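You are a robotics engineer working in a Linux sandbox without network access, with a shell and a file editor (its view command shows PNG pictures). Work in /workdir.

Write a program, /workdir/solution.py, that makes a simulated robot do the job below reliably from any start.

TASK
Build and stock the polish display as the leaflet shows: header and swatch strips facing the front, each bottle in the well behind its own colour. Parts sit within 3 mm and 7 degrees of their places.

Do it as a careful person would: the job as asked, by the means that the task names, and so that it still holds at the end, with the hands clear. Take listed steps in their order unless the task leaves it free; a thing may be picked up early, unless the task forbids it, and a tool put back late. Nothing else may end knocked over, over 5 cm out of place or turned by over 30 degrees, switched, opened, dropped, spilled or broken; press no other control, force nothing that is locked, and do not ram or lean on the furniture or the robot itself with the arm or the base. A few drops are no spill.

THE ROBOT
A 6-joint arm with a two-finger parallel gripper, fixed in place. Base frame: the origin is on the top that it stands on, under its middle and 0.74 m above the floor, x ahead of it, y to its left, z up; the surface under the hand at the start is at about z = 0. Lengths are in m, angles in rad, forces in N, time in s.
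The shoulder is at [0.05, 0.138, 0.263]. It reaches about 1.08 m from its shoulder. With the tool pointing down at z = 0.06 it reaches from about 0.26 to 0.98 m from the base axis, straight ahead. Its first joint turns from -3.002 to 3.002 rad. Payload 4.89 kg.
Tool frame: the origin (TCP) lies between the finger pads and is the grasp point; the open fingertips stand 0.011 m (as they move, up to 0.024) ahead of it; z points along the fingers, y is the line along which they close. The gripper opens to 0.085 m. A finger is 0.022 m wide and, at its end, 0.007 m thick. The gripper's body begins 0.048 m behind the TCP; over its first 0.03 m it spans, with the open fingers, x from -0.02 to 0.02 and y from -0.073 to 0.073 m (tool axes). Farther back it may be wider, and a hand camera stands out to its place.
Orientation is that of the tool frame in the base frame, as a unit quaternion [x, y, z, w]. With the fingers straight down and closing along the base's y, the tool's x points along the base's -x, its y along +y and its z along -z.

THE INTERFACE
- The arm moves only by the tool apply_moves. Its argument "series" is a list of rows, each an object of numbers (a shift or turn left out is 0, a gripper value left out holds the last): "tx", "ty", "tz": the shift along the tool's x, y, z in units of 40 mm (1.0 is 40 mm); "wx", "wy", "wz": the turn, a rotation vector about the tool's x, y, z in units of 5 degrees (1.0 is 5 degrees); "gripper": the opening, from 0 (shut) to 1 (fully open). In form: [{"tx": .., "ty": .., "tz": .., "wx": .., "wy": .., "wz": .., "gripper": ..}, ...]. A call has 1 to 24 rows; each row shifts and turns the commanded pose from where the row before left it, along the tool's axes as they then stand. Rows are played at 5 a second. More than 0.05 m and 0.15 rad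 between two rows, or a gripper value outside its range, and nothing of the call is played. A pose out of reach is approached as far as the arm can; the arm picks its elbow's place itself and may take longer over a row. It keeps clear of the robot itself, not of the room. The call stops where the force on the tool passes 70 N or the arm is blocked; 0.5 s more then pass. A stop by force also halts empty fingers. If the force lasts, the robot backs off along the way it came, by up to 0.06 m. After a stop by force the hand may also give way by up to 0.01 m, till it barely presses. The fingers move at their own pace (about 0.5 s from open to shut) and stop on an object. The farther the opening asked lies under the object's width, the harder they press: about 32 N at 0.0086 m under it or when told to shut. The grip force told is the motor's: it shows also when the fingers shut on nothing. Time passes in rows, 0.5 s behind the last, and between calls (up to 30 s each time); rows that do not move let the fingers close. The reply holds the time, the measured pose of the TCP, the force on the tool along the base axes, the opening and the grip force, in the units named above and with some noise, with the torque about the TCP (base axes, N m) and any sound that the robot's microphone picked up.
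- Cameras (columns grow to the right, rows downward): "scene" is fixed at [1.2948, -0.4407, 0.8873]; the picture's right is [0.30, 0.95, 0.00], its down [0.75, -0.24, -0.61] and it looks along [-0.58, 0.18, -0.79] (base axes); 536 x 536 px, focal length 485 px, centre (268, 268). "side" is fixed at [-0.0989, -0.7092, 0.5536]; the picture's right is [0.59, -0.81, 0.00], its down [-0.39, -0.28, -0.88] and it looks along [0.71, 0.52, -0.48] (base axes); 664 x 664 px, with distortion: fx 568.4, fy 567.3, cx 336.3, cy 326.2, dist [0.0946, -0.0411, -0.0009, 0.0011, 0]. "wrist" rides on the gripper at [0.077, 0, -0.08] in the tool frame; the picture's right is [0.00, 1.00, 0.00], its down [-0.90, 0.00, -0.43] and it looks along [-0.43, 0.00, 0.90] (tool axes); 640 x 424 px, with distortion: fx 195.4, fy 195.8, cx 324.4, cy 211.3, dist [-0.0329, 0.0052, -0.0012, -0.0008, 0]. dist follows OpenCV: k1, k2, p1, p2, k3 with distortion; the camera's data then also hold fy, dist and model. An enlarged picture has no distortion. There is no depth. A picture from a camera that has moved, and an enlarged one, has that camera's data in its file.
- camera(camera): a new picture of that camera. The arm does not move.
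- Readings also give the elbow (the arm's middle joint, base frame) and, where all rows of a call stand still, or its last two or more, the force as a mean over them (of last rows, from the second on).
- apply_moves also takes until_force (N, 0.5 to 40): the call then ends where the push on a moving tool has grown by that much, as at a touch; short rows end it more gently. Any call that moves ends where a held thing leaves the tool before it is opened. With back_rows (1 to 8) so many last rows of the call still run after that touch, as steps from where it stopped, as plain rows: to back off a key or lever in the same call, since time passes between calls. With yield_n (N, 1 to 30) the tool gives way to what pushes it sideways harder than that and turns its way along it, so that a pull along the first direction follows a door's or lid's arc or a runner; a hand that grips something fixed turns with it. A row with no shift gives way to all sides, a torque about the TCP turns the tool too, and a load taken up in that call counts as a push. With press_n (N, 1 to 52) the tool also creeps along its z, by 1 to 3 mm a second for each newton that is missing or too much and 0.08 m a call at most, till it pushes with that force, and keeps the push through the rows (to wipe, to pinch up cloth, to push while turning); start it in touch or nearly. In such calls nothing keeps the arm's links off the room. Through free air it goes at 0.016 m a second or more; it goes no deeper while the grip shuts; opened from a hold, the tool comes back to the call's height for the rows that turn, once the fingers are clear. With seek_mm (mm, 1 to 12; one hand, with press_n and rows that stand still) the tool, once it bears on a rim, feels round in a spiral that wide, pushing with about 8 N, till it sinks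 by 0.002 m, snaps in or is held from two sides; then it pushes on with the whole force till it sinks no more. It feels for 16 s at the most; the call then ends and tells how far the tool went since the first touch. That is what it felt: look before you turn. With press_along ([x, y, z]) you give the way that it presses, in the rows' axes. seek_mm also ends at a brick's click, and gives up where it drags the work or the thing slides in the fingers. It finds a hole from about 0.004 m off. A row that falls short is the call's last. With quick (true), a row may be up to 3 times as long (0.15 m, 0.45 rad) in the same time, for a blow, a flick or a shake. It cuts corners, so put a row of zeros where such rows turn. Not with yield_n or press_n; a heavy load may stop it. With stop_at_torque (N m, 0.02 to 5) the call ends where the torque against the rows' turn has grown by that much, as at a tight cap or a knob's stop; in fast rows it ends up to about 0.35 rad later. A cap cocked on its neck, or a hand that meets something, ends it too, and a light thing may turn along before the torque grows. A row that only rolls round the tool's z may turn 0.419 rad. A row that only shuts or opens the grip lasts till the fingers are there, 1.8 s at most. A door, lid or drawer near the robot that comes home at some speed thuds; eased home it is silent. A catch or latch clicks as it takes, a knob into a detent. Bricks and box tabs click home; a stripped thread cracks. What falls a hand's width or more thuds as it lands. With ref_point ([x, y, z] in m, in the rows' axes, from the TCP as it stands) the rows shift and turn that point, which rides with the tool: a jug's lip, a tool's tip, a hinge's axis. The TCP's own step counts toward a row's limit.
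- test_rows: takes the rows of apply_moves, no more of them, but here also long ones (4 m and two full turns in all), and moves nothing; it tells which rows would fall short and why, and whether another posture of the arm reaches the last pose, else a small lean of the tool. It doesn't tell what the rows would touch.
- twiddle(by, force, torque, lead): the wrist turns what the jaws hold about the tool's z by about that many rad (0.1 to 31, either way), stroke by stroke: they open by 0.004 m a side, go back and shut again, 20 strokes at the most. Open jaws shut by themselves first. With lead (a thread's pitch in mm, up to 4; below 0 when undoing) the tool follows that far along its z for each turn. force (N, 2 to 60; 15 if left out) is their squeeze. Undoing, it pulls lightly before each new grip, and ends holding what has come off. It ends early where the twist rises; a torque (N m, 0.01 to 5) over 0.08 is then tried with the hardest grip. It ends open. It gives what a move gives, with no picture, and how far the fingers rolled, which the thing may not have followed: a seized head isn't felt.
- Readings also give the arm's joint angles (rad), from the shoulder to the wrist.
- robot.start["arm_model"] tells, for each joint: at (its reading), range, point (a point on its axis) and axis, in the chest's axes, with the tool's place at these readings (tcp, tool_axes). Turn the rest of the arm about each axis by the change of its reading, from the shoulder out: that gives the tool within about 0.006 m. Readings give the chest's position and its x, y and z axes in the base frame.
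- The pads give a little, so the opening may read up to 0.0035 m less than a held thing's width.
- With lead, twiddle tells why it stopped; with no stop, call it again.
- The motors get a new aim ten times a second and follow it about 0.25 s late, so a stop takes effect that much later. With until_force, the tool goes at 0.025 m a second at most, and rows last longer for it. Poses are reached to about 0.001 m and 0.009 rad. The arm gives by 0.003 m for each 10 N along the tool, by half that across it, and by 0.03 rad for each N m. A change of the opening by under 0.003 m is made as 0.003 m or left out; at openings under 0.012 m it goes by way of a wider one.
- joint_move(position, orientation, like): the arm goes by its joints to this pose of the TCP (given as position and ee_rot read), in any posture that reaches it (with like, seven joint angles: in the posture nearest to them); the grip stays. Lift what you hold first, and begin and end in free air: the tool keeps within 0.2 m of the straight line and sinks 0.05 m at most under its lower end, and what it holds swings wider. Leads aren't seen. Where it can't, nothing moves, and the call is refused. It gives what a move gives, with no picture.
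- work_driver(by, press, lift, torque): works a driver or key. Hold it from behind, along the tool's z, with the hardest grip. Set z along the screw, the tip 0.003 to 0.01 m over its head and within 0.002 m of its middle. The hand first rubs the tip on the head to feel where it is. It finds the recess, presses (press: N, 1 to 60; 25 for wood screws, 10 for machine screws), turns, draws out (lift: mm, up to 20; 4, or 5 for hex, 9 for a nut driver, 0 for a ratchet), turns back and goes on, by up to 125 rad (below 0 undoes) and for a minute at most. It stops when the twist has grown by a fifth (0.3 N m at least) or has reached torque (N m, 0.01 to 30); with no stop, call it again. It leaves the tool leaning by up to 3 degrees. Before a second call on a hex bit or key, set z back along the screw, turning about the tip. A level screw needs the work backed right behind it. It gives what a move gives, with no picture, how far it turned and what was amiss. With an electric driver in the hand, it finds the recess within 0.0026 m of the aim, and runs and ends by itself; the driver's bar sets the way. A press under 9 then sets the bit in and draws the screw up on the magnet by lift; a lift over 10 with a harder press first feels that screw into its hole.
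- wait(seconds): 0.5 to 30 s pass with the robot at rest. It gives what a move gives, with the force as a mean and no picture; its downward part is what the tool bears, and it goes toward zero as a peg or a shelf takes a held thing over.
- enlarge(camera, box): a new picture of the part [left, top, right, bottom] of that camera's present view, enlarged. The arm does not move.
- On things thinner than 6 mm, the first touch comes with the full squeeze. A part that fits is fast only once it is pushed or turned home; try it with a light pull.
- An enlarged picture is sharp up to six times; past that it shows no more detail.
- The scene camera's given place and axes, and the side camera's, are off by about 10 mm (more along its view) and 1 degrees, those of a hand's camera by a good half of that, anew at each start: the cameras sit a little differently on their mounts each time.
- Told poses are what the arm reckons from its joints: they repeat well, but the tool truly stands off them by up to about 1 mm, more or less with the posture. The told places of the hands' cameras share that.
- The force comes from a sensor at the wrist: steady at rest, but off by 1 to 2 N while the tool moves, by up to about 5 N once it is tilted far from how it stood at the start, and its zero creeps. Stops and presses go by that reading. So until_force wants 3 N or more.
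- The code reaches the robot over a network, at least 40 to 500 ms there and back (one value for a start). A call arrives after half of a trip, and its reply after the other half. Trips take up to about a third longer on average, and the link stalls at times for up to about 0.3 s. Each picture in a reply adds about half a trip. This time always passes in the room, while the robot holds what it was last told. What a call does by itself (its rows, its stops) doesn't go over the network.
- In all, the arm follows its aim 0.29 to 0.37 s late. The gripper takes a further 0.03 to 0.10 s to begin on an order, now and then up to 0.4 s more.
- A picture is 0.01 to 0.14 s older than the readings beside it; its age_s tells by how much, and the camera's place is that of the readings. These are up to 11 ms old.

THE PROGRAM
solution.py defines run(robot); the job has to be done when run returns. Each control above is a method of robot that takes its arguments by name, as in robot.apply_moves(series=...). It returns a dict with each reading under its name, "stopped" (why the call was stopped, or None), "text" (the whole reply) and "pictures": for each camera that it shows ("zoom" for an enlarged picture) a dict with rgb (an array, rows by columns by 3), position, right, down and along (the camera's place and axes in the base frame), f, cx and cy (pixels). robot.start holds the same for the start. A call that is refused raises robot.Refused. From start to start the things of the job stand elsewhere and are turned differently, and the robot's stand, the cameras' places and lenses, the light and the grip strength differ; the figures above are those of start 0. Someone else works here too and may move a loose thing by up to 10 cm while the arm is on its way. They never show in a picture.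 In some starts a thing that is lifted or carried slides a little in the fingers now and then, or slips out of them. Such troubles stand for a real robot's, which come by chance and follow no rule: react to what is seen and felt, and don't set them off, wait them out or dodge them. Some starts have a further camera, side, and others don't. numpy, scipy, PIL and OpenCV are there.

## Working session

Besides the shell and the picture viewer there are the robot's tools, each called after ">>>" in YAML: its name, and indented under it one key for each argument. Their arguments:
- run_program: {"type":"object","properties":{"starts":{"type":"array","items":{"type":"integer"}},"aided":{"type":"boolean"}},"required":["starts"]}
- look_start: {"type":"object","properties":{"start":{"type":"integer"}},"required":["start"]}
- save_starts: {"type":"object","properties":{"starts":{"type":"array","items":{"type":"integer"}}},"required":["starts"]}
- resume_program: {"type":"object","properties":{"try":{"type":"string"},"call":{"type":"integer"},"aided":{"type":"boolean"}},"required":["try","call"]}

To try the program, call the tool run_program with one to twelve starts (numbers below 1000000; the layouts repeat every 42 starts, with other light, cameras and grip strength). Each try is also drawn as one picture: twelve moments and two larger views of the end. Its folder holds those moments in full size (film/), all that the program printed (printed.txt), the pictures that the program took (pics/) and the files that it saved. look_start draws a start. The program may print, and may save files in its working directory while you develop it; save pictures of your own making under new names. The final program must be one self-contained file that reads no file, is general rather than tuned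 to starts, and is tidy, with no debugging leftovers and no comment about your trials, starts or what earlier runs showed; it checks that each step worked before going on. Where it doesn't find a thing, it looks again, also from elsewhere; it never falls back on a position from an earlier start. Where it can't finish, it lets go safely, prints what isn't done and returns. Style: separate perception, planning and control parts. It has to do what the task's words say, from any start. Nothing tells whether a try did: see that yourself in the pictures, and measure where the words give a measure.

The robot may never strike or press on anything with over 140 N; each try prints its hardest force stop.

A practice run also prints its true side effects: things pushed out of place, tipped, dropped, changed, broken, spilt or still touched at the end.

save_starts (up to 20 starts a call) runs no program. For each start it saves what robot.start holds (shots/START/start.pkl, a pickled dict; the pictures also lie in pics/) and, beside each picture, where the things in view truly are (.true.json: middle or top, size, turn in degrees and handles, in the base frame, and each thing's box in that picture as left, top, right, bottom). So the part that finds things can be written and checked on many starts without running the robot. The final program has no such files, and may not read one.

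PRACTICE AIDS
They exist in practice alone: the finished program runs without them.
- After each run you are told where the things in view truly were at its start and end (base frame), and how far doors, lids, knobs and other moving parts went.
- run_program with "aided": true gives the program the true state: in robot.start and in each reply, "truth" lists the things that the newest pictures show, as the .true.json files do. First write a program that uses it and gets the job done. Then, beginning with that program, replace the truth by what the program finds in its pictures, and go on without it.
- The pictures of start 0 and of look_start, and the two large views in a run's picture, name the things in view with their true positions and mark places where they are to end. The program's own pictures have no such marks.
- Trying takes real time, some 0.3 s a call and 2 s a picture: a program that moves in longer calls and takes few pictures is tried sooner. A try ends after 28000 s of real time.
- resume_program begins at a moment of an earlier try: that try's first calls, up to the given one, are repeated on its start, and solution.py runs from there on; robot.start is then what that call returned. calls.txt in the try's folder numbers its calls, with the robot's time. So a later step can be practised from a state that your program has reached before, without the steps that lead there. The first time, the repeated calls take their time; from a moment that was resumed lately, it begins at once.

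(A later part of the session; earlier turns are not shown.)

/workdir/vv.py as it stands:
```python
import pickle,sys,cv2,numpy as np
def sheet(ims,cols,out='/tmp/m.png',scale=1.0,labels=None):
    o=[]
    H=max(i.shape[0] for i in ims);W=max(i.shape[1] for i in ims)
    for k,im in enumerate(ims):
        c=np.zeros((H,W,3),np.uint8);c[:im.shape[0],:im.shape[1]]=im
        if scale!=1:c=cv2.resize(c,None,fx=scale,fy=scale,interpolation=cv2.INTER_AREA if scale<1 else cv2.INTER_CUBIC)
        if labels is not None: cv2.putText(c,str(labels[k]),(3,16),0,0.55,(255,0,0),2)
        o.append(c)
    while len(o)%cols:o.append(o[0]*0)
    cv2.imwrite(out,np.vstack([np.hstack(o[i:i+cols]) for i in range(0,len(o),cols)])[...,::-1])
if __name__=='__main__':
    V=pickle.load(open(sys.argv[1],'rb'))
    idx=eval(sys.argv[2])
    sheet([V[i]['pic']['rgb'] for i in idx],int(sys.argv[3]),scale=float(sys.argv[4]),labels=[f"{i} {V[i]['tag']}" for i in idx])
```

>>> run_program:
  starts: [33,13]
  aided: true

```text
start 33: the program ran to its end; ended at 339 s after 262 calls; force stops 0; side effects: none; picture: runs/016_start33/film.png
truly, at the start (base frame, m): display base middle [0.691, -0.271, 0.01], turned -180.0 degrees; stepped side middle [0.929, -0.268, 0.061], turned -2.0 degrees; display tier middle [0.97, -0.473, 0.023], turned -2.0 degrees; stepped side middle [1.026, -0.325, 0.061], turned -2.0 degrees; display tier middle [0.974, -0.39, 0.023], turned -2.0 degrees; header panel middle [0.981, -0.217, 0.065], turned -2.0 degrees; red lacquer bottle middle [0.224, -0.225, 0.042], turned 2.0 degrees; pink lacquer bottle middle [0.391, -0.228, 0.042], turned 162.0 degrees; orange lacquer bottle middle [0.308, -0.439, 0.042], turned 2.0 degrees;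 yellow lacquer bottle middle [0.228, -0.369, 0.042], turned 2.0 degrees; cream swatch strip middle [0.64, -0.408, 0.017], turned 1.0 degrees; purple lacquer bottle middle [0.386, -0.437, 0.042], turned 2.0 degrees; blue lacquer bottle middle [0.306, -0.367, 0.042], turned 2.0 degrees; teal lacquer bottle middle [0.226, -0.297, 0.042], turned 2.0 degrees; green lacquer bottle middle [0.304, -0.295, 0.042], turned 2.0 degrees; silver swatch strip middle [0.642, -0.476, 0.017], turned 1.0 degrees
truly, at the end (base frame, m): display base middle [0.691, -0.271, 0.01], turned -180.0 degrees; stepped side middle [0.803, -0.298, 0.063], turned -90.0 degrees; display tier middle [0.691, -0.317, 0.097], turned -180.0 degrees; stepped side middle [0.579, -0.298, 0.063], turned -90.0 degrees; display tier middle [0.691, -0.261, 0.062], turned -180.0 degrees; header panel middle [0.981, -0.217, 0.065], turned -2.0 degrees; red lacquer bottle middle [0.224, -0.225, 0.042], turned 2.0 degrees; pink lacquer bottle middle [0.391, -0.228, 0.042], turned 162.0 degrees; orange lacquer bottle middle [0.308, -0.439, 0.042], turned 2.0 degrees; yellow lacquer bottle middle [0.228, -0.369, 0.042], turned 2.0 degrees; cream swatch strip middle [0.64, -0.408, 0.017], turned 1.0 degrees; purple lacquer bottle middle [0.386, -0.437, 0.042], turned 2.0 degrees; blue lacquer bottle middle [0.306, -0.367, 0.042], turned 2.0 degrees; teal lacquer bottle middle [0.226, -0.297, 0.042], turned 2.0 degrees; green lacquer bottle middle [0.304, -0.295, 0.042], turned 2.0 degrees; silver swatch strip middle [0.642, -0.476, 0.017], turned 1.0 degrees
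left side: it is not in the fingers
middle strip: there is no way to take it
middle strip: there is no way to take it
middle strip: there is no way to take it
middle strip: there is no way to take it
Stopped: the middle strip is not in its place
Not done: middle strip, top strip, bottle 1 of the bottom row, bottle 2 of the bottom row, bottle 3 of the bottom row, bottle 4 of the bottom row, bottle 1 of the middle row, bottle 2 of the middle row, bottle 3 of the middle row, bottle 4 of the middle row, bottle 1 of the top row, bottle 2 of the top row, bottle 3 of the top row, bottle 4 of the top row, header

start 13: the program ran to its end; ended at 174 s after 128 calls; force stops 0; side effects: none; picture: runs/016_start13/film.png
truly, at the start (base frame, m): display base middle [0.639, -0.217, 0.01], turned 6.0 degrees; stepped side middle [0.9, -0.209, 0.061], turned 2.0 degrees; display tier middle [0.956, -0.41, 0.023], turned 2.0 degrees; stepped side middle [1.002, -0.259, 0.061], turned 2.0 degrees; display tier middle [0.923, -0.343, 0.023], turned 2.0 degrees; header panel middle [0.949, -0.155, 0.065], turned 2.0 degrees; red lacquer bottle middle [0.254, -0.163, 0.042], turned 0.0 degrees; pink lacquer bottle middle [0.41, -0.162, 0.042], turned 0.0 degrees; orange lacquer bottle middle [0.334, -0.378, 0.042], turned 0.0 degrees; yellow lacquer bottle middle [0.255, -0.307, 0.042], turned 0.0 degrees; cream swatch strip middle [0.64, -0.359, 0.017], turned 0.0 degrees; purple lacquer bottle middle [0.412, -0.378, 0.042], turned 0.0 degrees; blue lacquer bottle middle [0.333, -0.306, 0.042], turned 0.0 degrees; teal lacquer bottle middle [0.255, -0.235, 0.042], turned 0.0 degrees; green lacquer bottle middle [0.333, -0.234, 0.042], turned 0.0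 degrees; silver swatch strip middle [0.64, -0.427, 0.017], turned 0.0 degrees
truly, at the end (base frame, m): display base middle [0.639, -0.217, 0.01], turned 6.0 degrees; stepped side middle [0.524, -0.202, 0.063], turned 96.0 degrees; display tier middle [0.956, -0.41, 0.023], turned 2.0 degrees; stepped side middle [0.747, -0.176, 0.063], turned 97.0 degrees; display tier middle [0.923, -0.343, 0.023], turned 2.0 degrees; header panel middle [0.949, -0.155, 0.065], turned 2.0 degrees; red lacquer bottle middle [0.254, -0.163, 0.042], turned 0.0 degrees; pink lacquer bottle middle [0.41, -0.162, 0.042], turned 0.0 degrees; orange lacquer bottle middle [0.334, -0.378, 0.042], turned 0.0 degrees; yellow lacquer bottle middle [0.255, -0.307, 0.042], turned 0.0 degrees; cream swatch strip middle [0.64, -0.359, 0.017], turned 0.0 degrees; purple lacquer bottle middle [0.412, -0.378, 0.042], turned 0.0 degrees; blue lacquer bottle middle [0.333, -0.306, 0.042], turned 0.0 degrees; teal lacquer bottle middle [0.255, -0.235, 0.042], turned 0.0 degrees; green lacquer bottle middle [0.333, -0.234, 0.042], turned 0.0 degrees; silver swatch strip middle [0.64, -0.427, 0.017], turned 0.0 degrees
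middle tier: there is no way to take it
middle tier: there is no way to take it
middle tier: there is no way to take it
middle tier: there is no way to take it
Stopped: the middle tier is not in its place
Not done: middle tier, top tier, bottom strip, middle strip, top strip, bottle 1 of the bottom row, bottle 2 of the bottom row, bottle 3 of the bottom row, bottle 4 of the bottom row, bottle 1 of the middle row, bottle 2 of the middle row, bottle 3 of the middle row, bottle 4 of the middle row, bottle 1 of the top row, bottle 2 of the top row, bottle 3 of the top row, bottle 4 of the top row, header
```

```bash
cd /workdir && cut -c1-220 runs/016_start33/log.txt | grep -v "part bottle" ; echo; grep -v "^.* part bottle" runs/016_start13/log.txt | cut -c1-150 | sed -n '3,100p' | grep -v contrast
```

```text
  27 #9 zone [ 0.69 -0.4   0.  ] 2 [('side', 0.56), ('strip', 0.7), ('strip', 0.69), ('strip', 0.45)]
  44 #13 zone [ 1.02 -0.37  0.  ] 2 [('header', 0.62), ('side', 0.56), ('side', 0.53), ('tier', 0.52), ('tier', 0.5), ('strip', 0.7), ('strip', 0.69), ('strip', 0.47)]
  58 #17 zone [ 0.36 -0.37  0.  ] 2 [('header', 0.62), ('side', 0.56), ('side', 0.53), ('tier', 0.52), ('tier', 0.5), ('bottle', 0.63), ('bottle', 0.63), ('bottle', 0.62), ('bottle', 0.62), ('bottle', 0.61), ('bottle', 0
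  90 #28   contrast header [0.57  nan]
  90 #28   contrast strip [0.72 0.15]
  90 #28   contrast strip [0.68 0.05]
  90 #28   contrast strip [ nan 0.05]
  90 #28   contrast header [0.67  nan]
  90 #28   contrast strip [0.94 0.14]
  90 #28   contrast strip [0.86 0.05]
  90 #28   contrast strip [ nan 0.04]
  90 #28 SURVEY base (690.9 -270.8 0.0 | -179.8 0.0 0.0) 0.49 leaflet ('(97.2 -140.9 3.3 | 175.1 0.1 -29.7)', 0.45) ['scene', 'side']
  90 #28   cam scene [ -3.38  -3.4  -21.97  -0.31   0.61   0.16]
  90 #28   cam wrist [ 0.53  2.5   5.97 -0.23  0.35 -0.46]
  90 #28   cam side [-4.18 -0.53 -8.08  0.22 -0.5  -0.24]
  90 #28   part header (981.5 -218.3 4.1 | -2.5 -0.2 -0.4) 0.52  header [-0.4   0.76 -0.05] yaw 0.5 tilt 0
  90 #28   part side (926.8 -268.7 4.9 | -2.8 -0.5 0.1) 0.36  stepped [ 2.61  0.93 -0.95] yaw 0.8 tilt 0
  90 #28   part side (1026.6 -325.6 4.5 | -2.4 -0.1 -0.1) 0.51  stepped [-0.53  0.51 -0.47] yaw 0.4 tilt 0
  90 #28   part tier (970.5 -473.4 16.9 | -2.4 -0.1 -0.1) 0.61  display [-0.53  0.39 -0.91] yaw 0.4 tilt 0
  90 #28   part tier (973.9 -390.4 16.9 | -2.4 -0.1 -0.1) 0.59  display [ 0.06  0.41 -0.87] yaw 0.4 tilt 0
  90 #28   part strip (640.5 -408.7 4.0 | 1.5 -0.1 0.3) 0.63 [-0.72 -0.77 -0.9 ] cream [-0.41  0.81  0.53] yaw -0.5 tilt 0
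  90 #28   part strip (641.4 -442.9 4.0 | 1.5 -0.1 -0.1) 0.63 [-0.9  -1.07 -1.64]
  90 #28   part strip (994.5 -445.0 5.2 | -2.5 -0.1 0.4) 0.43 [nan nan nan]
  90 #28 pick left side (926.8 -268.7 4.9 | -2.8 -0.5 0.1) grasp (1.8 0.0 95.6 | 0.0 -5.0 180.0) 0.0
 100 #29   confirm (3.0 0.4 0.0 | 0.4 -0.0 -0.0) 0.68
 110 #29 SETBACK left side it is not in the fingers time_s: 110.5 | position: [0.9302, -0.2684, 0.1811] | ee_rot: [0.999, -0.019, 0.05, 0.0] | ft_force: [-0.5, -0.4, -0.3] | ft_torque: [0.06, -0.09, -0.02] | finger_gap: 
 118 #31 zone [ 0.93 -0.27  0.04] 2 [('side', 0.57)]
 118 #33 pick left side (928.9 -267.3 4.3 | -2.6 -0.1 0.2) grasp (-0.3 0.0 96.3 | 0.0 -10.0 180.0) 0.0
 122 #34   confirm (0.2 -0.2 0.0 | 0.1 0.0 -0.0) 0.64
 146 #36   display (0.3 0.1 0.0 | 0.0 0.0 -0.0) 0.48
 146 #38   in hand (0.1 0.4 -0.1 | 0.1 0.1 0.3) 0.6
 146 #38     truth stepped [-1.09 -0.05  0.21] yaw -0.3 tilt 0
 153 #38   down (0.3 1.0 0.1 | 0.1 -0.2 0.2) [-2.5  1.4  7.3] [-0.4, -0.03, -0.06] 
 157 #40   display (-0.1 -0.2 0.0 | -0.0 -0.0 0.0) 0.51
 157 #42   seated (0.1 0.5 0.0 | 0.0 0.0 0.1) 0.61 [0.05 0.38 0.13]
 157 #42     truth stepped [-0.57 -0.05 -0.18] yaw -0.2 tilt 0
 157 #42 pick right side (1026.6 -325.6 4.5 | -2.4 -0.1 -0.1) grasp (-10.2 -0.0 96.6 | 180.0 35.0 180.0) 0.0
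 165 #43   confirm (-1.2 0.5 -0.0 | 0.1 -0.0 0.0) 0.64
 183 #45   display (0.1 -0.5 0.0 | 0.2 -0.0 0.0) 0.46
 183 #47   in hand (1.6 0.4 -0.8 | 0.1 -0.1 0.2) 0.62
 183 #47     truth stepped [-0.6  -0.44  0.14] yaw -0.3 tilt 0
 191 #47   down (0.2 0.8 -0.4 | -0.1 -0.1 -0.0) [-2.4 -0.2  5.2] [0.03, -0.09, 0.15] 
 195 #49   display (0.0 -0.3 0.0 | -0.0 -0.0 0.0) 0.45
 195 #51   seated (0.6 0.5 -0.4 | -0.1 0.0 0.0) 0.64 [-0.39  0.84  0.07]
 195 #51     truth stepped [-1.04 -0.08  0.29] yaw -0.2 tilt 0
 195 #51 pick middle tier (973.9 -390.4 16.9 | -2.4 -0.1 -0.1) grasp (-8.8 0.0 24.9 | 0.0 -25.0 180.0) 0.0
 206 #52   confirm (0.0 0.2 -0.5 | -0.0 0.0 -0.0) 0.55
 223 #54   display (0.5 0.5 0.1 | -0.3 0.0 0.0) 0.53
 223 #56   in hand (-0.5 -0.0 -7.7 | 0.1 1.1 0.0) 0.57
 223 #56     truth display [-0.33 -0.28  0.56] yaw 0.2 tilt 1
 223 #56   play side (0.1 0.5 0.0 | 0.0 0.0 0.1) 0.0
 223 #56   play side (0.5 0.4 -0.4 | -0.0 0.0 0.0) 0.56
 232 #56   down (-0.7 -0.3 -0.7 | 0.2 0.1 -0.1) [-0.6  1.8  4.1] [0.01, 0.22, -0.03] 
 236 #58   display (-0.2 0.1 0.0 | 0.1 0.0 0.0) 0.49
 236 #60   seated (-0.9 0.3 -0.5 | 0.1 0.0 0.0) 0.61 [-0.42  1.08  0.13]
 236 #60     truth display [0.14 0.19 0.11] yaw -0.2 tilt 0
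 236 #60 pick top tier (970.5 -473.4 16.9 | -2.4 -0.1 -0.1) grasp (-30.4 0.0 24.9 | 0.0 -30.0 180.0) 0.0
 247 #61   confirm (-0.1 0.3 -0.5 | 0.0 0.0 -0.0) 0.53
 265 #63   display (0.3 -0.2 -0.1 | 0.0 0.0 0.0) 0.4
 265 #65   in hand (-0.6 0.3 -0.2 | 0.4 -0.1 -0.0) 0.56
 265 #65     truth display [ 0.05 -0.35 -0.23] yaw -0.3 tilt 0
 265 #65   play side (0.1 0.4 0.0 | 0.1 -0.0 0.1) 0.24
 265 #65   play side (0.5 0.6 -0.4 | -0.1 0.0 0.0) 0.37
 274 #65   down (0.1 -0.1 2.5 | 0.3 -0.6 0.3) [ 0.8 -0.4 -0.3] [0.12, 0.39, -0.02] stopped in row 19:
 279 #67   display (-0.2 -0.0 -0.0 | -0.0 0.0 0.0) 0.41
 279 #69   in hand (-0.0 -0.1 -2.7 | -0.2 0.6 -0.1) 0.56
 279 #69     truth display [-0.3  -0.13  0.4 ] yaw 0.2 tilt 1
 279 #69   play side (0.0 0.5 0.0 | 0.1 -0.0 0.1) 0.32
 279 #69   play side (0.4 0.5 -0.4 | -0.2 -0.0 0.0) 0.4
 287 #69   down (-0.6 0.2 -0.2 | -0.0 -0.2 -0.1) [0.1 1.3 7.4] [0.07, 0.21, -0.05] 
 292 #71   display (-0.1 -0.1 0.0 | 0.0 0.0 0.0) 0.51
 292 #73   seated (-0.4 0.7 -0.3 | 0.1 0.0 -0.0) 0.57 [-0.29  0.85  0.12]
 292 #73     truth display [-0.38  0.15  0.11] yaw -0.2 tilt 0
 292 #73 pick bottom strip (641.4 -442.9 4.0 | 1.5 -0.1 -0.1) grasp (-4.3 0.0 39.3 | 0.0 -10.0 180.0) 0.0
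 302 #74   confirm (-0.3 -0.0 0.0 | -0.0 0.0 0.0) 0.86
 320 #76   display (0.2 0.0 0.1 | -0.1 -0.0 0.0) 0.48
 320 #78   in hand (-0.6 0.1 -0.4 | 0.1 0.2 0.2) 0.75
 327 #78   down (0.2 0.4 -0.6 | 0.1 0.1 0.2) [-2.3  1.2  7. ] [0.03, -0.37, 0.07] 
 332 #80   display (0.1 -0.1 0.0 | -0.0 0.0 0.0) 0.49
 332 #82   seated (-0.2 0.3 -0.8 | 0.0 0.0 0.3) 0.72 [-0.73  0.83  0.27]
 332 #82 SETBACK middle strip there is no way to take it time_s: 331.8 | position: [0.6939, -0.1856, 0.1037] | ee_rot: [0.002, 0.996, -0.001, -0.086] | ft_force: [-0.2, -0.3, -0.9] | mean force: [-0.4, -0.24, -0.99] | ft
 332 #82 SETBACK middle strip there is no way to take it time_s: 331.8 | position: [0.6939, -0.1856, 0.1037] | ee_rot: [0.002, 0.996, -0.001, -0.086] | ft_force: [-0.2, -0.3, -0.9] | mean force: [-0.4, -0.24, -0.99] | ft
 332 #82 SETBACK middle strip there is no way to take it time_s: 331.8 | position: [0.6939, -0.1856, 0.1037] | ee_rot: [0.002, 0.996, -0.001, -0.086] | ft_force: [-0.2, -0.3, -0.9] | mean force: [-0.4, -0.24, -0.99] | ft
 332 #82 SETBACK middle strip there is no way to take it time_s: 331.8 | position: [0.6939, -0.1856, 0.1037] | ee_rot: [0.002, 0.996, -0.001, -0.086] | ft_force: [-0.2, -0.3, -0.9] | mean force: [-0.4, -0.24, -0.99] | ft
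 332 #82 STOPPED the middle strip is not in its place
 339 #82 END ['middle strip', 'top strip', 'bottle 1 of the bottom row', 'bottle 2 of the bottom row', 'bottle 3 of the bottom row', 'bottle 4 of the bottom row', 'bottle 1 of the middle row', 'bottle 2 of the middle row

  57 #17 zone [ 0.98 -0.28 -0.  ] 2 [('header', 0.56), ('side', 0.52), ('side', 0.49), ('tier', 0.53), ('tier', 0.52), ('bottle', 0.62), ('bottle', 0.
  90 #28 SURVEY base (638.8 -216.8 0.6 | 6.3 0.1 -0.0) 0.46 leaflet ('(16.3 161.0 1.4 | -13.8 -0.9 -29.9)', 0.38) ['scene', 'side']
  90 #28   cam scene [ 2.88  4.65  3.83  0.33 -0.62  0.3 ]
  90 #28   cam wrist [ 0.22  3.18 -8.16 -0.54  0.13  0.04]
  90 #28   cam side [-2.04 -0.68  0.63 -0.06  0.77  0.  ]
  90 #28   part header (949.3 -155.0 3.8 | 1.7 -0.2 -0.3) 0.54  header [-0.16 -0.27  0.23] yaw 0.3 tilt 0
  90 #28   part side (1002.3 -259.1 3.9 | 1.8 -0.1 0.0) 0.48  stepped [-0.19  0.2   0.07] yaw 0.2 tilt 0
  90 #28   part side (900.6 -208.0 4.1 | 2.3 -0.1 0.8) 0.47  stepped [-0.6  -0.15 -0.09] yaw -0.3 tilt 0
  90 #28   part tier (956.8 -411.0 16.4 | 1.7 -0.0 0.0) 0.58  display [-0.78  1.03 -0.44] yaw 0.3 tilt 0
  90 #28   part tier (923.6 -343.9 16.4 | 2.2 -0.1 0.1) 0.56  display [-0.57  0.89 -0.45] yaw -0.2 tilt 0
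  90 #28   part strip (640.3 -393.7 4.2 | -0.1 0.0 -0.3) 0.69 [-0.95 -1.13 -1.76]
  90 #28   part strip (640.2 -359.5 4.1 | -0.0 -0.0 -0.0) 0.7 [-0.73 -0.79 -0.94] cream [-0.17  0.51  0.4 ] yaw 0.0 tilt 0
  90 #28   part strip (961.3 -381.6 11.5 | 1.6 0.4 1.0) 0.36 [-0.73 -0.72 -0.71]
  90 #28 pick left side (900.6 -208.0 4.1 | 2.3 -0.1 0.8) grasp (1.8 0.0 95.6 | 0.0 -5.0 180.0) 0.0
 100 #29   confirm (0.2 -0.3 0.0 | -0.5 -0.0 -0.5) 0.61
 118 #31   display (0.3 -0.2 0.1 | -0.1 -0.0 -0.0) 0.4
 118 #33   in hand (-0.2 0.0 -0.1 | 0.1 0.0 -0.1) 0.62
 118 #33     truth stepped [ 0.22 -0.23 -0.68] yaw -0.3 tilt 0
 126 #33   down (-0.4 -0.3 -0.8 | 0.0 0.2 0.1) [-1.5  2.6  8.4] [-0.13, 0.05, -0.03] 
 130 #35   display (-0.3 0.1 0.0 | 0.1 -0.0 -0.0) 0.44
 130 #37   seated (-0.3 -0.2 -0.5 | 0.0 -0.1 -0.1) 0.63 [-0.46  0.64  0.14]
 130 #37     truth stepped [-0.2   0.59 -0.27] yaw -0.4 tilt 0
 130 #37 pick right side (1002.3 -259.1 3.9 | 1.8 -0.1 0.0) grasp (-6.5 0.0 97.1 | 0.0 -25.0 180.0) 0.0
 137 #38   confirm (-0.4 0.4 0.0 | -0.0 0.0 -0.0) 0.62
 154 #40   display (-0.1 0.5 -0.0 | 0.1 -0.0 0.0) 0.52
 154 #42   in hand (-0.1 -0.1 0.3 | -0.1 -0.1 -0.2) 0.61
 154 #42     truth stepped [ 0.    0.55 -0.53] yaw -0.1 tilt 0
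 162 #42   down (-0.3 -0.2 -0.2 | -0.0 -0.2 0.1) [-1.6  0.   9.3] [0.35, 0.04, 0.16] 
 167 #44   display (-0.3 -0.2 -0.0 | -0.0 -0.0 0.0) 0.5
 167 #46   seated (0.2 -0.3 -0.3 | 0.1 -0.2 -0.3) 0.59 [0.02 0.28 0.39]
 167 #46     truth stepped [ 0.25 -0.36 -0.33] yaw 0.5 tilt 0
 167 #46 SETBACK middle tier there is no way to take it time_s: 167.0 | position: [0.7473, -0.1817, 0.1543] | ee_rot: [0.65, 0.729, 0.142, -0.162] | f
 167 #46 SETBACK middle tier there is no way to take it time_s: 167.0 | position: [0.7473, -0.1817, 0.1543] | ee_rot: [0.65, 0.729, 0.142, -0.162] | f
 167 #46 SETBACK middle tier there is no way to take it time_s: 167.0 | position: [0.7473, -0.1817, 0.1543] | ee_rot: [0.65, 0.729, 0.142, -0.162] | f
 167 #46 SETBACK middle tier there is no way to take it time_s: 167.0 | position: [0.7473, -0.1817, 0.1543] | ee_rot: [0.65, 0.729, 0.142, -0.162] | f
 167 #46 STOPPED the middle tier is not in its place
 174 #46 END ['middle tier', 'top tier', 'bottom strip', 'middle strip', 'top strip', 'bottle 1 of the bottom row', 'bottle 2 of the bottom row', 'bot
```

```bash
cd /workdir && ls -la . src runs && wc -l src/* && cat build.py hooks.py dev.py
```

```text
.:
total 188
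drwxr-xr-x  7 agent agent  4096 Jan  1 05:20 .
drwxr-xr-x 22 root  root   4096 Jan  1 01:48 ..
-rw-r--r--  1 agent agent  5429 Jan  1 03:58 aided.py
-rw-r--r--  1 agent agent   427 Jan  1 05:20 build.py
-rw-r--r--  1 agent agent  1833 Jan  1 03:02 cal0.py
-rw-r--r--  1 agent agent  3251 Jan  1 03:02 cal1.py
-rw-r--r--  1 agent agent  1220 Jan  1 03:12 cal2.py
-rw-r--r--  1 agent agent  1308 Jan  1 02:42 crop.py
-rw-r--r--  1 agent agent  2439 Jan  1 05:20 dev.py
-rw-r--r--  1 agent agent  1814 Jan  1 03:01 epi.py
-rw-r--r--  1 agent agent  5876 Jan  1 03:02 fitdev.py
-rw-r--r--  1 agent agent  3378 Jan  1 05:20 hooks.py
-rw-r--r--  1 agent agent  2337 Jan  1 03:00 meas.py
-rw-r--r--  1 agent agent   547 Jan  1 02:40 mont.py
-rw-r--r--  1 agent agent   813 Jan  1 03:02 o2.py
-rw-r--r--  1 agent agent   843 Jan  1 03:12 o3.py
drwxr-xr-x  2 agent agent  4096 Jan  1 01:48 pics
-rw-r--r--  1 agent agent  2322 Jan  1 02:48 probe_lib.py
drwxr-xr-x 22 agent agent  4096 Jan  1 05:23 runs
drwxr-xr-x 47 agent agent  4096 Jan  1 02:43 shots
-rw-r--r--  1 agent agent 75290 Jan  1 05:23 solution.py
drwxr-xr-x  2 agent agent  4096 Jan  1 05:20 src
drwxr-xr-x  3 agent agent  4096 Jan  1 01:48 start0
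-rw-r--r--  1 agent agent   625 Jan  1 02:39 tab.py
-rw-r--r--  1 agent agent   856 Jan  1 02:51 vv.py
-rw-r--r--  1 agent agent   664 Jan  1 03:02 x0.pkl
-rw-r--r--  1 agent agent   647 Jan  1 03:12 x1.pkl

runs:
total 88
drwxr-xr-x 22 agent agent 4096 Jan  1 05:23 .
drwxr-xr-x  7 agent agent 4096 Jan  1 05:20 ..
drwxr-xr-x  4 agent agent 4096 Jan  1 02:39 003_start0
drwxr-xr-x  3 agent agent 4096 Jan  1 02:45 005_start9
drwxr-xr-x  4 agent agent 4096 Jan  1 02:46 006_start0
drwxr-xr-x  4 agent agent 4096 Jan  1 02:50 007_start0
drwxr-xr-x  4 agent agent 4096 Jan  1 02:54 008_start0
drwxr-xr-x  4 agent agent 4096 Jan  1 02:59 009_start0
drwxr-xr-x  4 agent agent 4096 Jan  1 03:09 010_start0
drwxr-xr-x  4 agent agent 4096 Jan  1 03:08 010_start17
drwxr-xr-x  4 agent agent 4096 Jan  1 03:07 010_start28
drwxr-xr-x  4 agent agent 4096 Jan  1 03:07 010_start33
drwxr-xr-x  4 agent agent 4096 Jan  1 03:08 010_start9
drwxr-xr-x  4 agent agent 4096 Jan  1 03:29 011_start0
drwxr-xr-x  4 agent agent 4096 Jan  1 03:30 012_start11
drwxr-xr-x  4 agent agent 4096 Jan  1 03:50 013_start0
drwxr-xr-x  4 agent agent 4096 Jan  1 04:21 014_start21
drwxr-xr-x  4 agent agent 4096 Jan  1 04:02 014_start29
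drwxr-xr-x  4 agent agent 4096 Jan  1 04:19 014_start8
drwxr-xr-x  4 agent agent 4096 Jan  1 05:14 015_start0
drwxr-xr-x  4 agent agent 4096 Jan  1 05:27 016_start13
drwxr-xr-x  4 agent agent 4096 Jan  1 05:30 016_start33

src:
total 100
drwxr-xr-x 2 agent agent  4096 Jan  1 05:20 .
drwxr-xr-x 7 agent agent  4096 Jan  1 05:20 ..
-rw-r--r-- 1 agent agent   446 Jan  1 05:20 00_head.py
-rw-r--r-- 1 agent agent  2701 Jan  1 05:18 10_geometry.py
-rw-r--r-- 1 agent agent  7817 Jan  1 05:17 20_shapes.py
-rw-r--r-- 1 agent agent  8686 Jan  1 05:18 30_vision.py
-rw-r--r-- 1 agent agent 10361 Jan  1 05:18 40_search.py
-rw-r--r-- 1 agent agent  9586 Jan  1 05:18 45_world.py
-rw-r--r-- 1 agent agent  5057 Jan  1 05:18 50_plan.py
-rw-r--r-- 1 agent agent  6756 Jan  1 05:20 55_steps.py
-rw-r--r-- 1 agent agent  4018 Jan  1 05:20 60_arm.py
-rw-r--r-- 1 agent agent 16474 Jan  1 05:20 70_job.py
   14 src/00_head.py
   97 src/10_geometry.py
  154 src/20_shapes.py
  162 src/30_vision.py
  193 src/40_search.py
  182 src/45_world.py
   93 src/50_plan.py
  128 src/55_steps.py
   93 src/60_arm.py
  339 src/70_job.py
 1455 total
import glob,sys,re
def source(dev=(),upto='99'):
    fs=[f for f in sorted(glob.glob('/workdir/src/*.py')) if f.split('/')[-1][:2]<=upto]
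    s='\n'.join(open(f).read() for f in fs)
    if not dev: return ''.join(l for l in s.splitlines(True) if not l.rstrip().endswith('# dev'))
    return s+'\n'+'\n'.join(open(f).read() for f in dev)
if __name__=='__main__':
    open('/workdir/solution.py','w').write(source(sys.argv[1:]))
import time,pickle,atexit
np.set_printoptions(precision=2,suppress=True,linewidth=170,legacy='1.25')
STATE={'pics':[]}
def ps(T):
    e=Rotation.from_matrix(T[:3,:3]).as_euler('ZYX',degrees=True)
    return '(%.1f %.1f %.1f | %.1f %.1f %.1f)'%(*(T[:3,3]*1000),*e)
def log(*a):
    if 'out' in STATE: print('%4.0f #%d'%(STATE['job'].arm.reply['time_s'],len(STATE['pics'])),*[round(x,4) if isinstance(x,float) else x for x in a],flush=True,file=STATE['out'])
def truth_of(part):
    tr=STATE.get('truth')
    if not tr: return
    T=part.pose;c=apply(T,part.shape.bounds.mean(0));size=sorted(part.shape.bounds[1]-part.shape.bounds[0])
    same=[t for t in tr.values() for t in t if np.allclose(sorted(t['size']),size,atol=0.002)]
    if same:
        t=min(same,key=lambda t:np.linalg.norm(t['centre']-c))
        if np.linalg.norm(t['centre']-c)<0.025: return t['name'].split()[0],(t['centre']-c)@T[:3,:3]*1000,'yaw %.1f'%wrap(t['yaw']-yaw_of(T)),'tilt',t['tilt']
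def truth_log(job,part):
    t=truth_of(part)
    if t: log('    truth',*t)
def DEV(job,robot):
    import sys
    STATE['out']=open('log.txt','w');STATE['job']=job
    enlarge=robot.enlarge
    def look(**kw):
        r=enlarge(**kw);j=job
        if 'truth' in r:
            tr=r['truth'] if isinstance(r['truth'],list) else r['truth']['things']
            STATE.setdefault('truth',{})[kw['camera']]=tr
        f=sys._getframe(1);names=[]
        while f: names.append(f.f_code.co_name);f=f.f_back
        tag=[n for n in names if n not in('look','look_fixed','<listcomp>','<genexpr>','<dictcomp>')][0]
        STATE['pics'].append(dict(tag=tag,camera=kw['camera'],tool=j.arm.pose,gap=j.arm.gap,held=j.held and j.world.parts.index(j.held),hold=j.hold,errors={n:c.error for n,c in j.eyes.cameras.items()},leaflet=j.world.leaflet and j.world.leaflet.pose,parts=[(p.kind.name,p.pose,p.place) for p in j.world.parts],truth=STATE.get('truth',{}).get(kw['camera']),pic={k:v for k,v in r['pictures']['zoom'].items() if k!='rgb'}))
        if kw['camera']=='wrist':STATE['pics'][-1]['pic']['position']=(j.arm.pose@j.eyes.mount)[:3,3]
        return r
    robot.enlarge=look
    survey,build=job.survey,job.build
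    def surveyed():
        survey();w=job.world
        log('SURVEY base',ps(w.base.pose),round(w.base.support,2),'leaflet',w.leaflet and (ps(inv(w.base.pose)@w.leaflet.pose),round(w.leaflet.support,2)),job.eyes.fixed)
        for n,c in job.eyes.cameras.items(): log('  cam',n,as_twist(c.error)*np.repeat([1e3,57.3],3))
        for p in w.parts[1:]: log('  part',p.kind.name,ps(p.pose),round(p.support,2),p.colour if p.colour is not None else '',*(truth_of(p) or ()))
        STATE['surveyed']=[(p.kind.name,p.pose,p.colour) for p in w.parts]
        if 'AFTER_SURVEY' in globals(): AFTER_SURVEY(job)
    def built():
        try: build()
        except Setback: raise
        except Exception: FINISH(job);raise
    job.survey,job.build=surveyed,built
    return job
def FINISH(job):
    log('END',[s.name for s in job.steps if not s.done])
    pickle.dump(dict(pics=STATE['pics'],colours=STATE.get('colours'),surveyed=STATE.get('surveyed'),errors={n:c.error for n,c in job.eyes.cameras.items()},leaflet=job.world.leaflet and job.world.leaflet.pose,final=[(s.name,s.part and s.part.pose,s.place) for s in job.steps],base=job.world.base and job.world.base.pose),open('log.pkl','wb'));STATE['out'].close()
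import pickle,time,json,glob,os,sys
sys.path.insert(0,'/workdir')
from build import source
_s=source(['/workdir/hooks.py']);exec(compile(_s,'/tmp/all.py','exec'));open('/tmp/all.py','w').write(_s)
from vv import sheet
np.set_printoptions(precision=2,suppress=True,linewidth=170,legacy='1.25')
def overlay(view,items,scale=1.5,gamma=0.8,blockers=()):
    im=cv2.resize((255*(view.rgb/255.)**gamma).astype(np.uint8),None,fx=scale,fy=scale,interpolation=cv2.INTER_CUBIC)
    for shape,T in items:
        E=shape.edges[visible(view,shape,T,blockers)]
        for p in view.project(apply(T,E[:,:3])):cv2.circle(im,tuple(((p+.5)*scale*16-8).astype(int).tolist()),12,(0,255,0),-1,cv2.LINE_AA,4)
    return im
def ps(T):
    e=Rotation.from_matrix(T[:3,:3]).as_euler('ZYX',degrees=True)
    return '(%.1f %.1f %.1f | %.2f %.2f %.2f)'%(*(T[:3,3]*1000),*e)
def stpose(st):return frame(Rotation.from_quat(st['ee_rot']).as_matrix(),st['position'])
SH=dict(leaflet=LEAFLET,base=BASE,side=SIDE,tier=TIER,header=HEADER,cream=STRIP,silver=STRIP,gold=STRIP,strip=STRIP)
def shape_of(n):return SH.get(n.split()[-1],SH.get(n.split()[0],BOTTLE))
class Run:
    def __init__(s,name):
        s.dir=glob.glob(f'/workdir/runs/{name}*')[0];s.all=pickle.load(open(s.dir+'/log.pkl','rb'));s.log=s.all if isinstance(s.all,list) else s.all['pics']
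        s.files=sorted(glob.glob(s.dir+'/pics/*zoom*.png'),key=lambda f:int(os.path.basename(f).split('_')[0]))
        s.cams={}
        for f in glob.glob(s.dir+'/pics/000_*.png'):
            n=f.split('_')[-1][:-4];j=json.load(open(f[:-4]+'.json'));j['rgb']=cv2.imread(f)[...,::-1];s.cams[n]=Camera(n,j)
        for n,e in ({'wrist':s.log[-1]['error']} if isinstance(s.all,list) else s.all['errors']).items(): s.cams[n].error=e
    def view(s,k):
        "k counts from 1"
        L=s.log[k-1];h=hand_boxes(L['gap'])
        return View(s.cams[L['camera']],dict(L['pic'],rgb=cv2.imread(s.files[k-1])[...,::-1].copy()),[(L['tool'],h[:-1] if L['camera']=='wrist' else h)])
def crop(view,items,pts,scale=4,gamma=0.8,blockers=()):
    uv=view.project(pts);lo=np.clip(uv.min(0),0,view.size).astype(int);hi=np.clip(uv.max(0),0,view.size).astype(int)
    return overlay(view,items,scale,gamma,blockers)[lo[1]*scale:hi[1]*scale,lo[0]*scale:hi[0]*scale]
def strip_of(ims,out='/tmp/m.png'):
    H=max(i.shape[0] for i in ims)
    cv2.imwrite(out,np.hstack([np.pad(i,((0,H-i.shape[0]),(0,6),(0,0))) for i in ims])[...,::-1])
```

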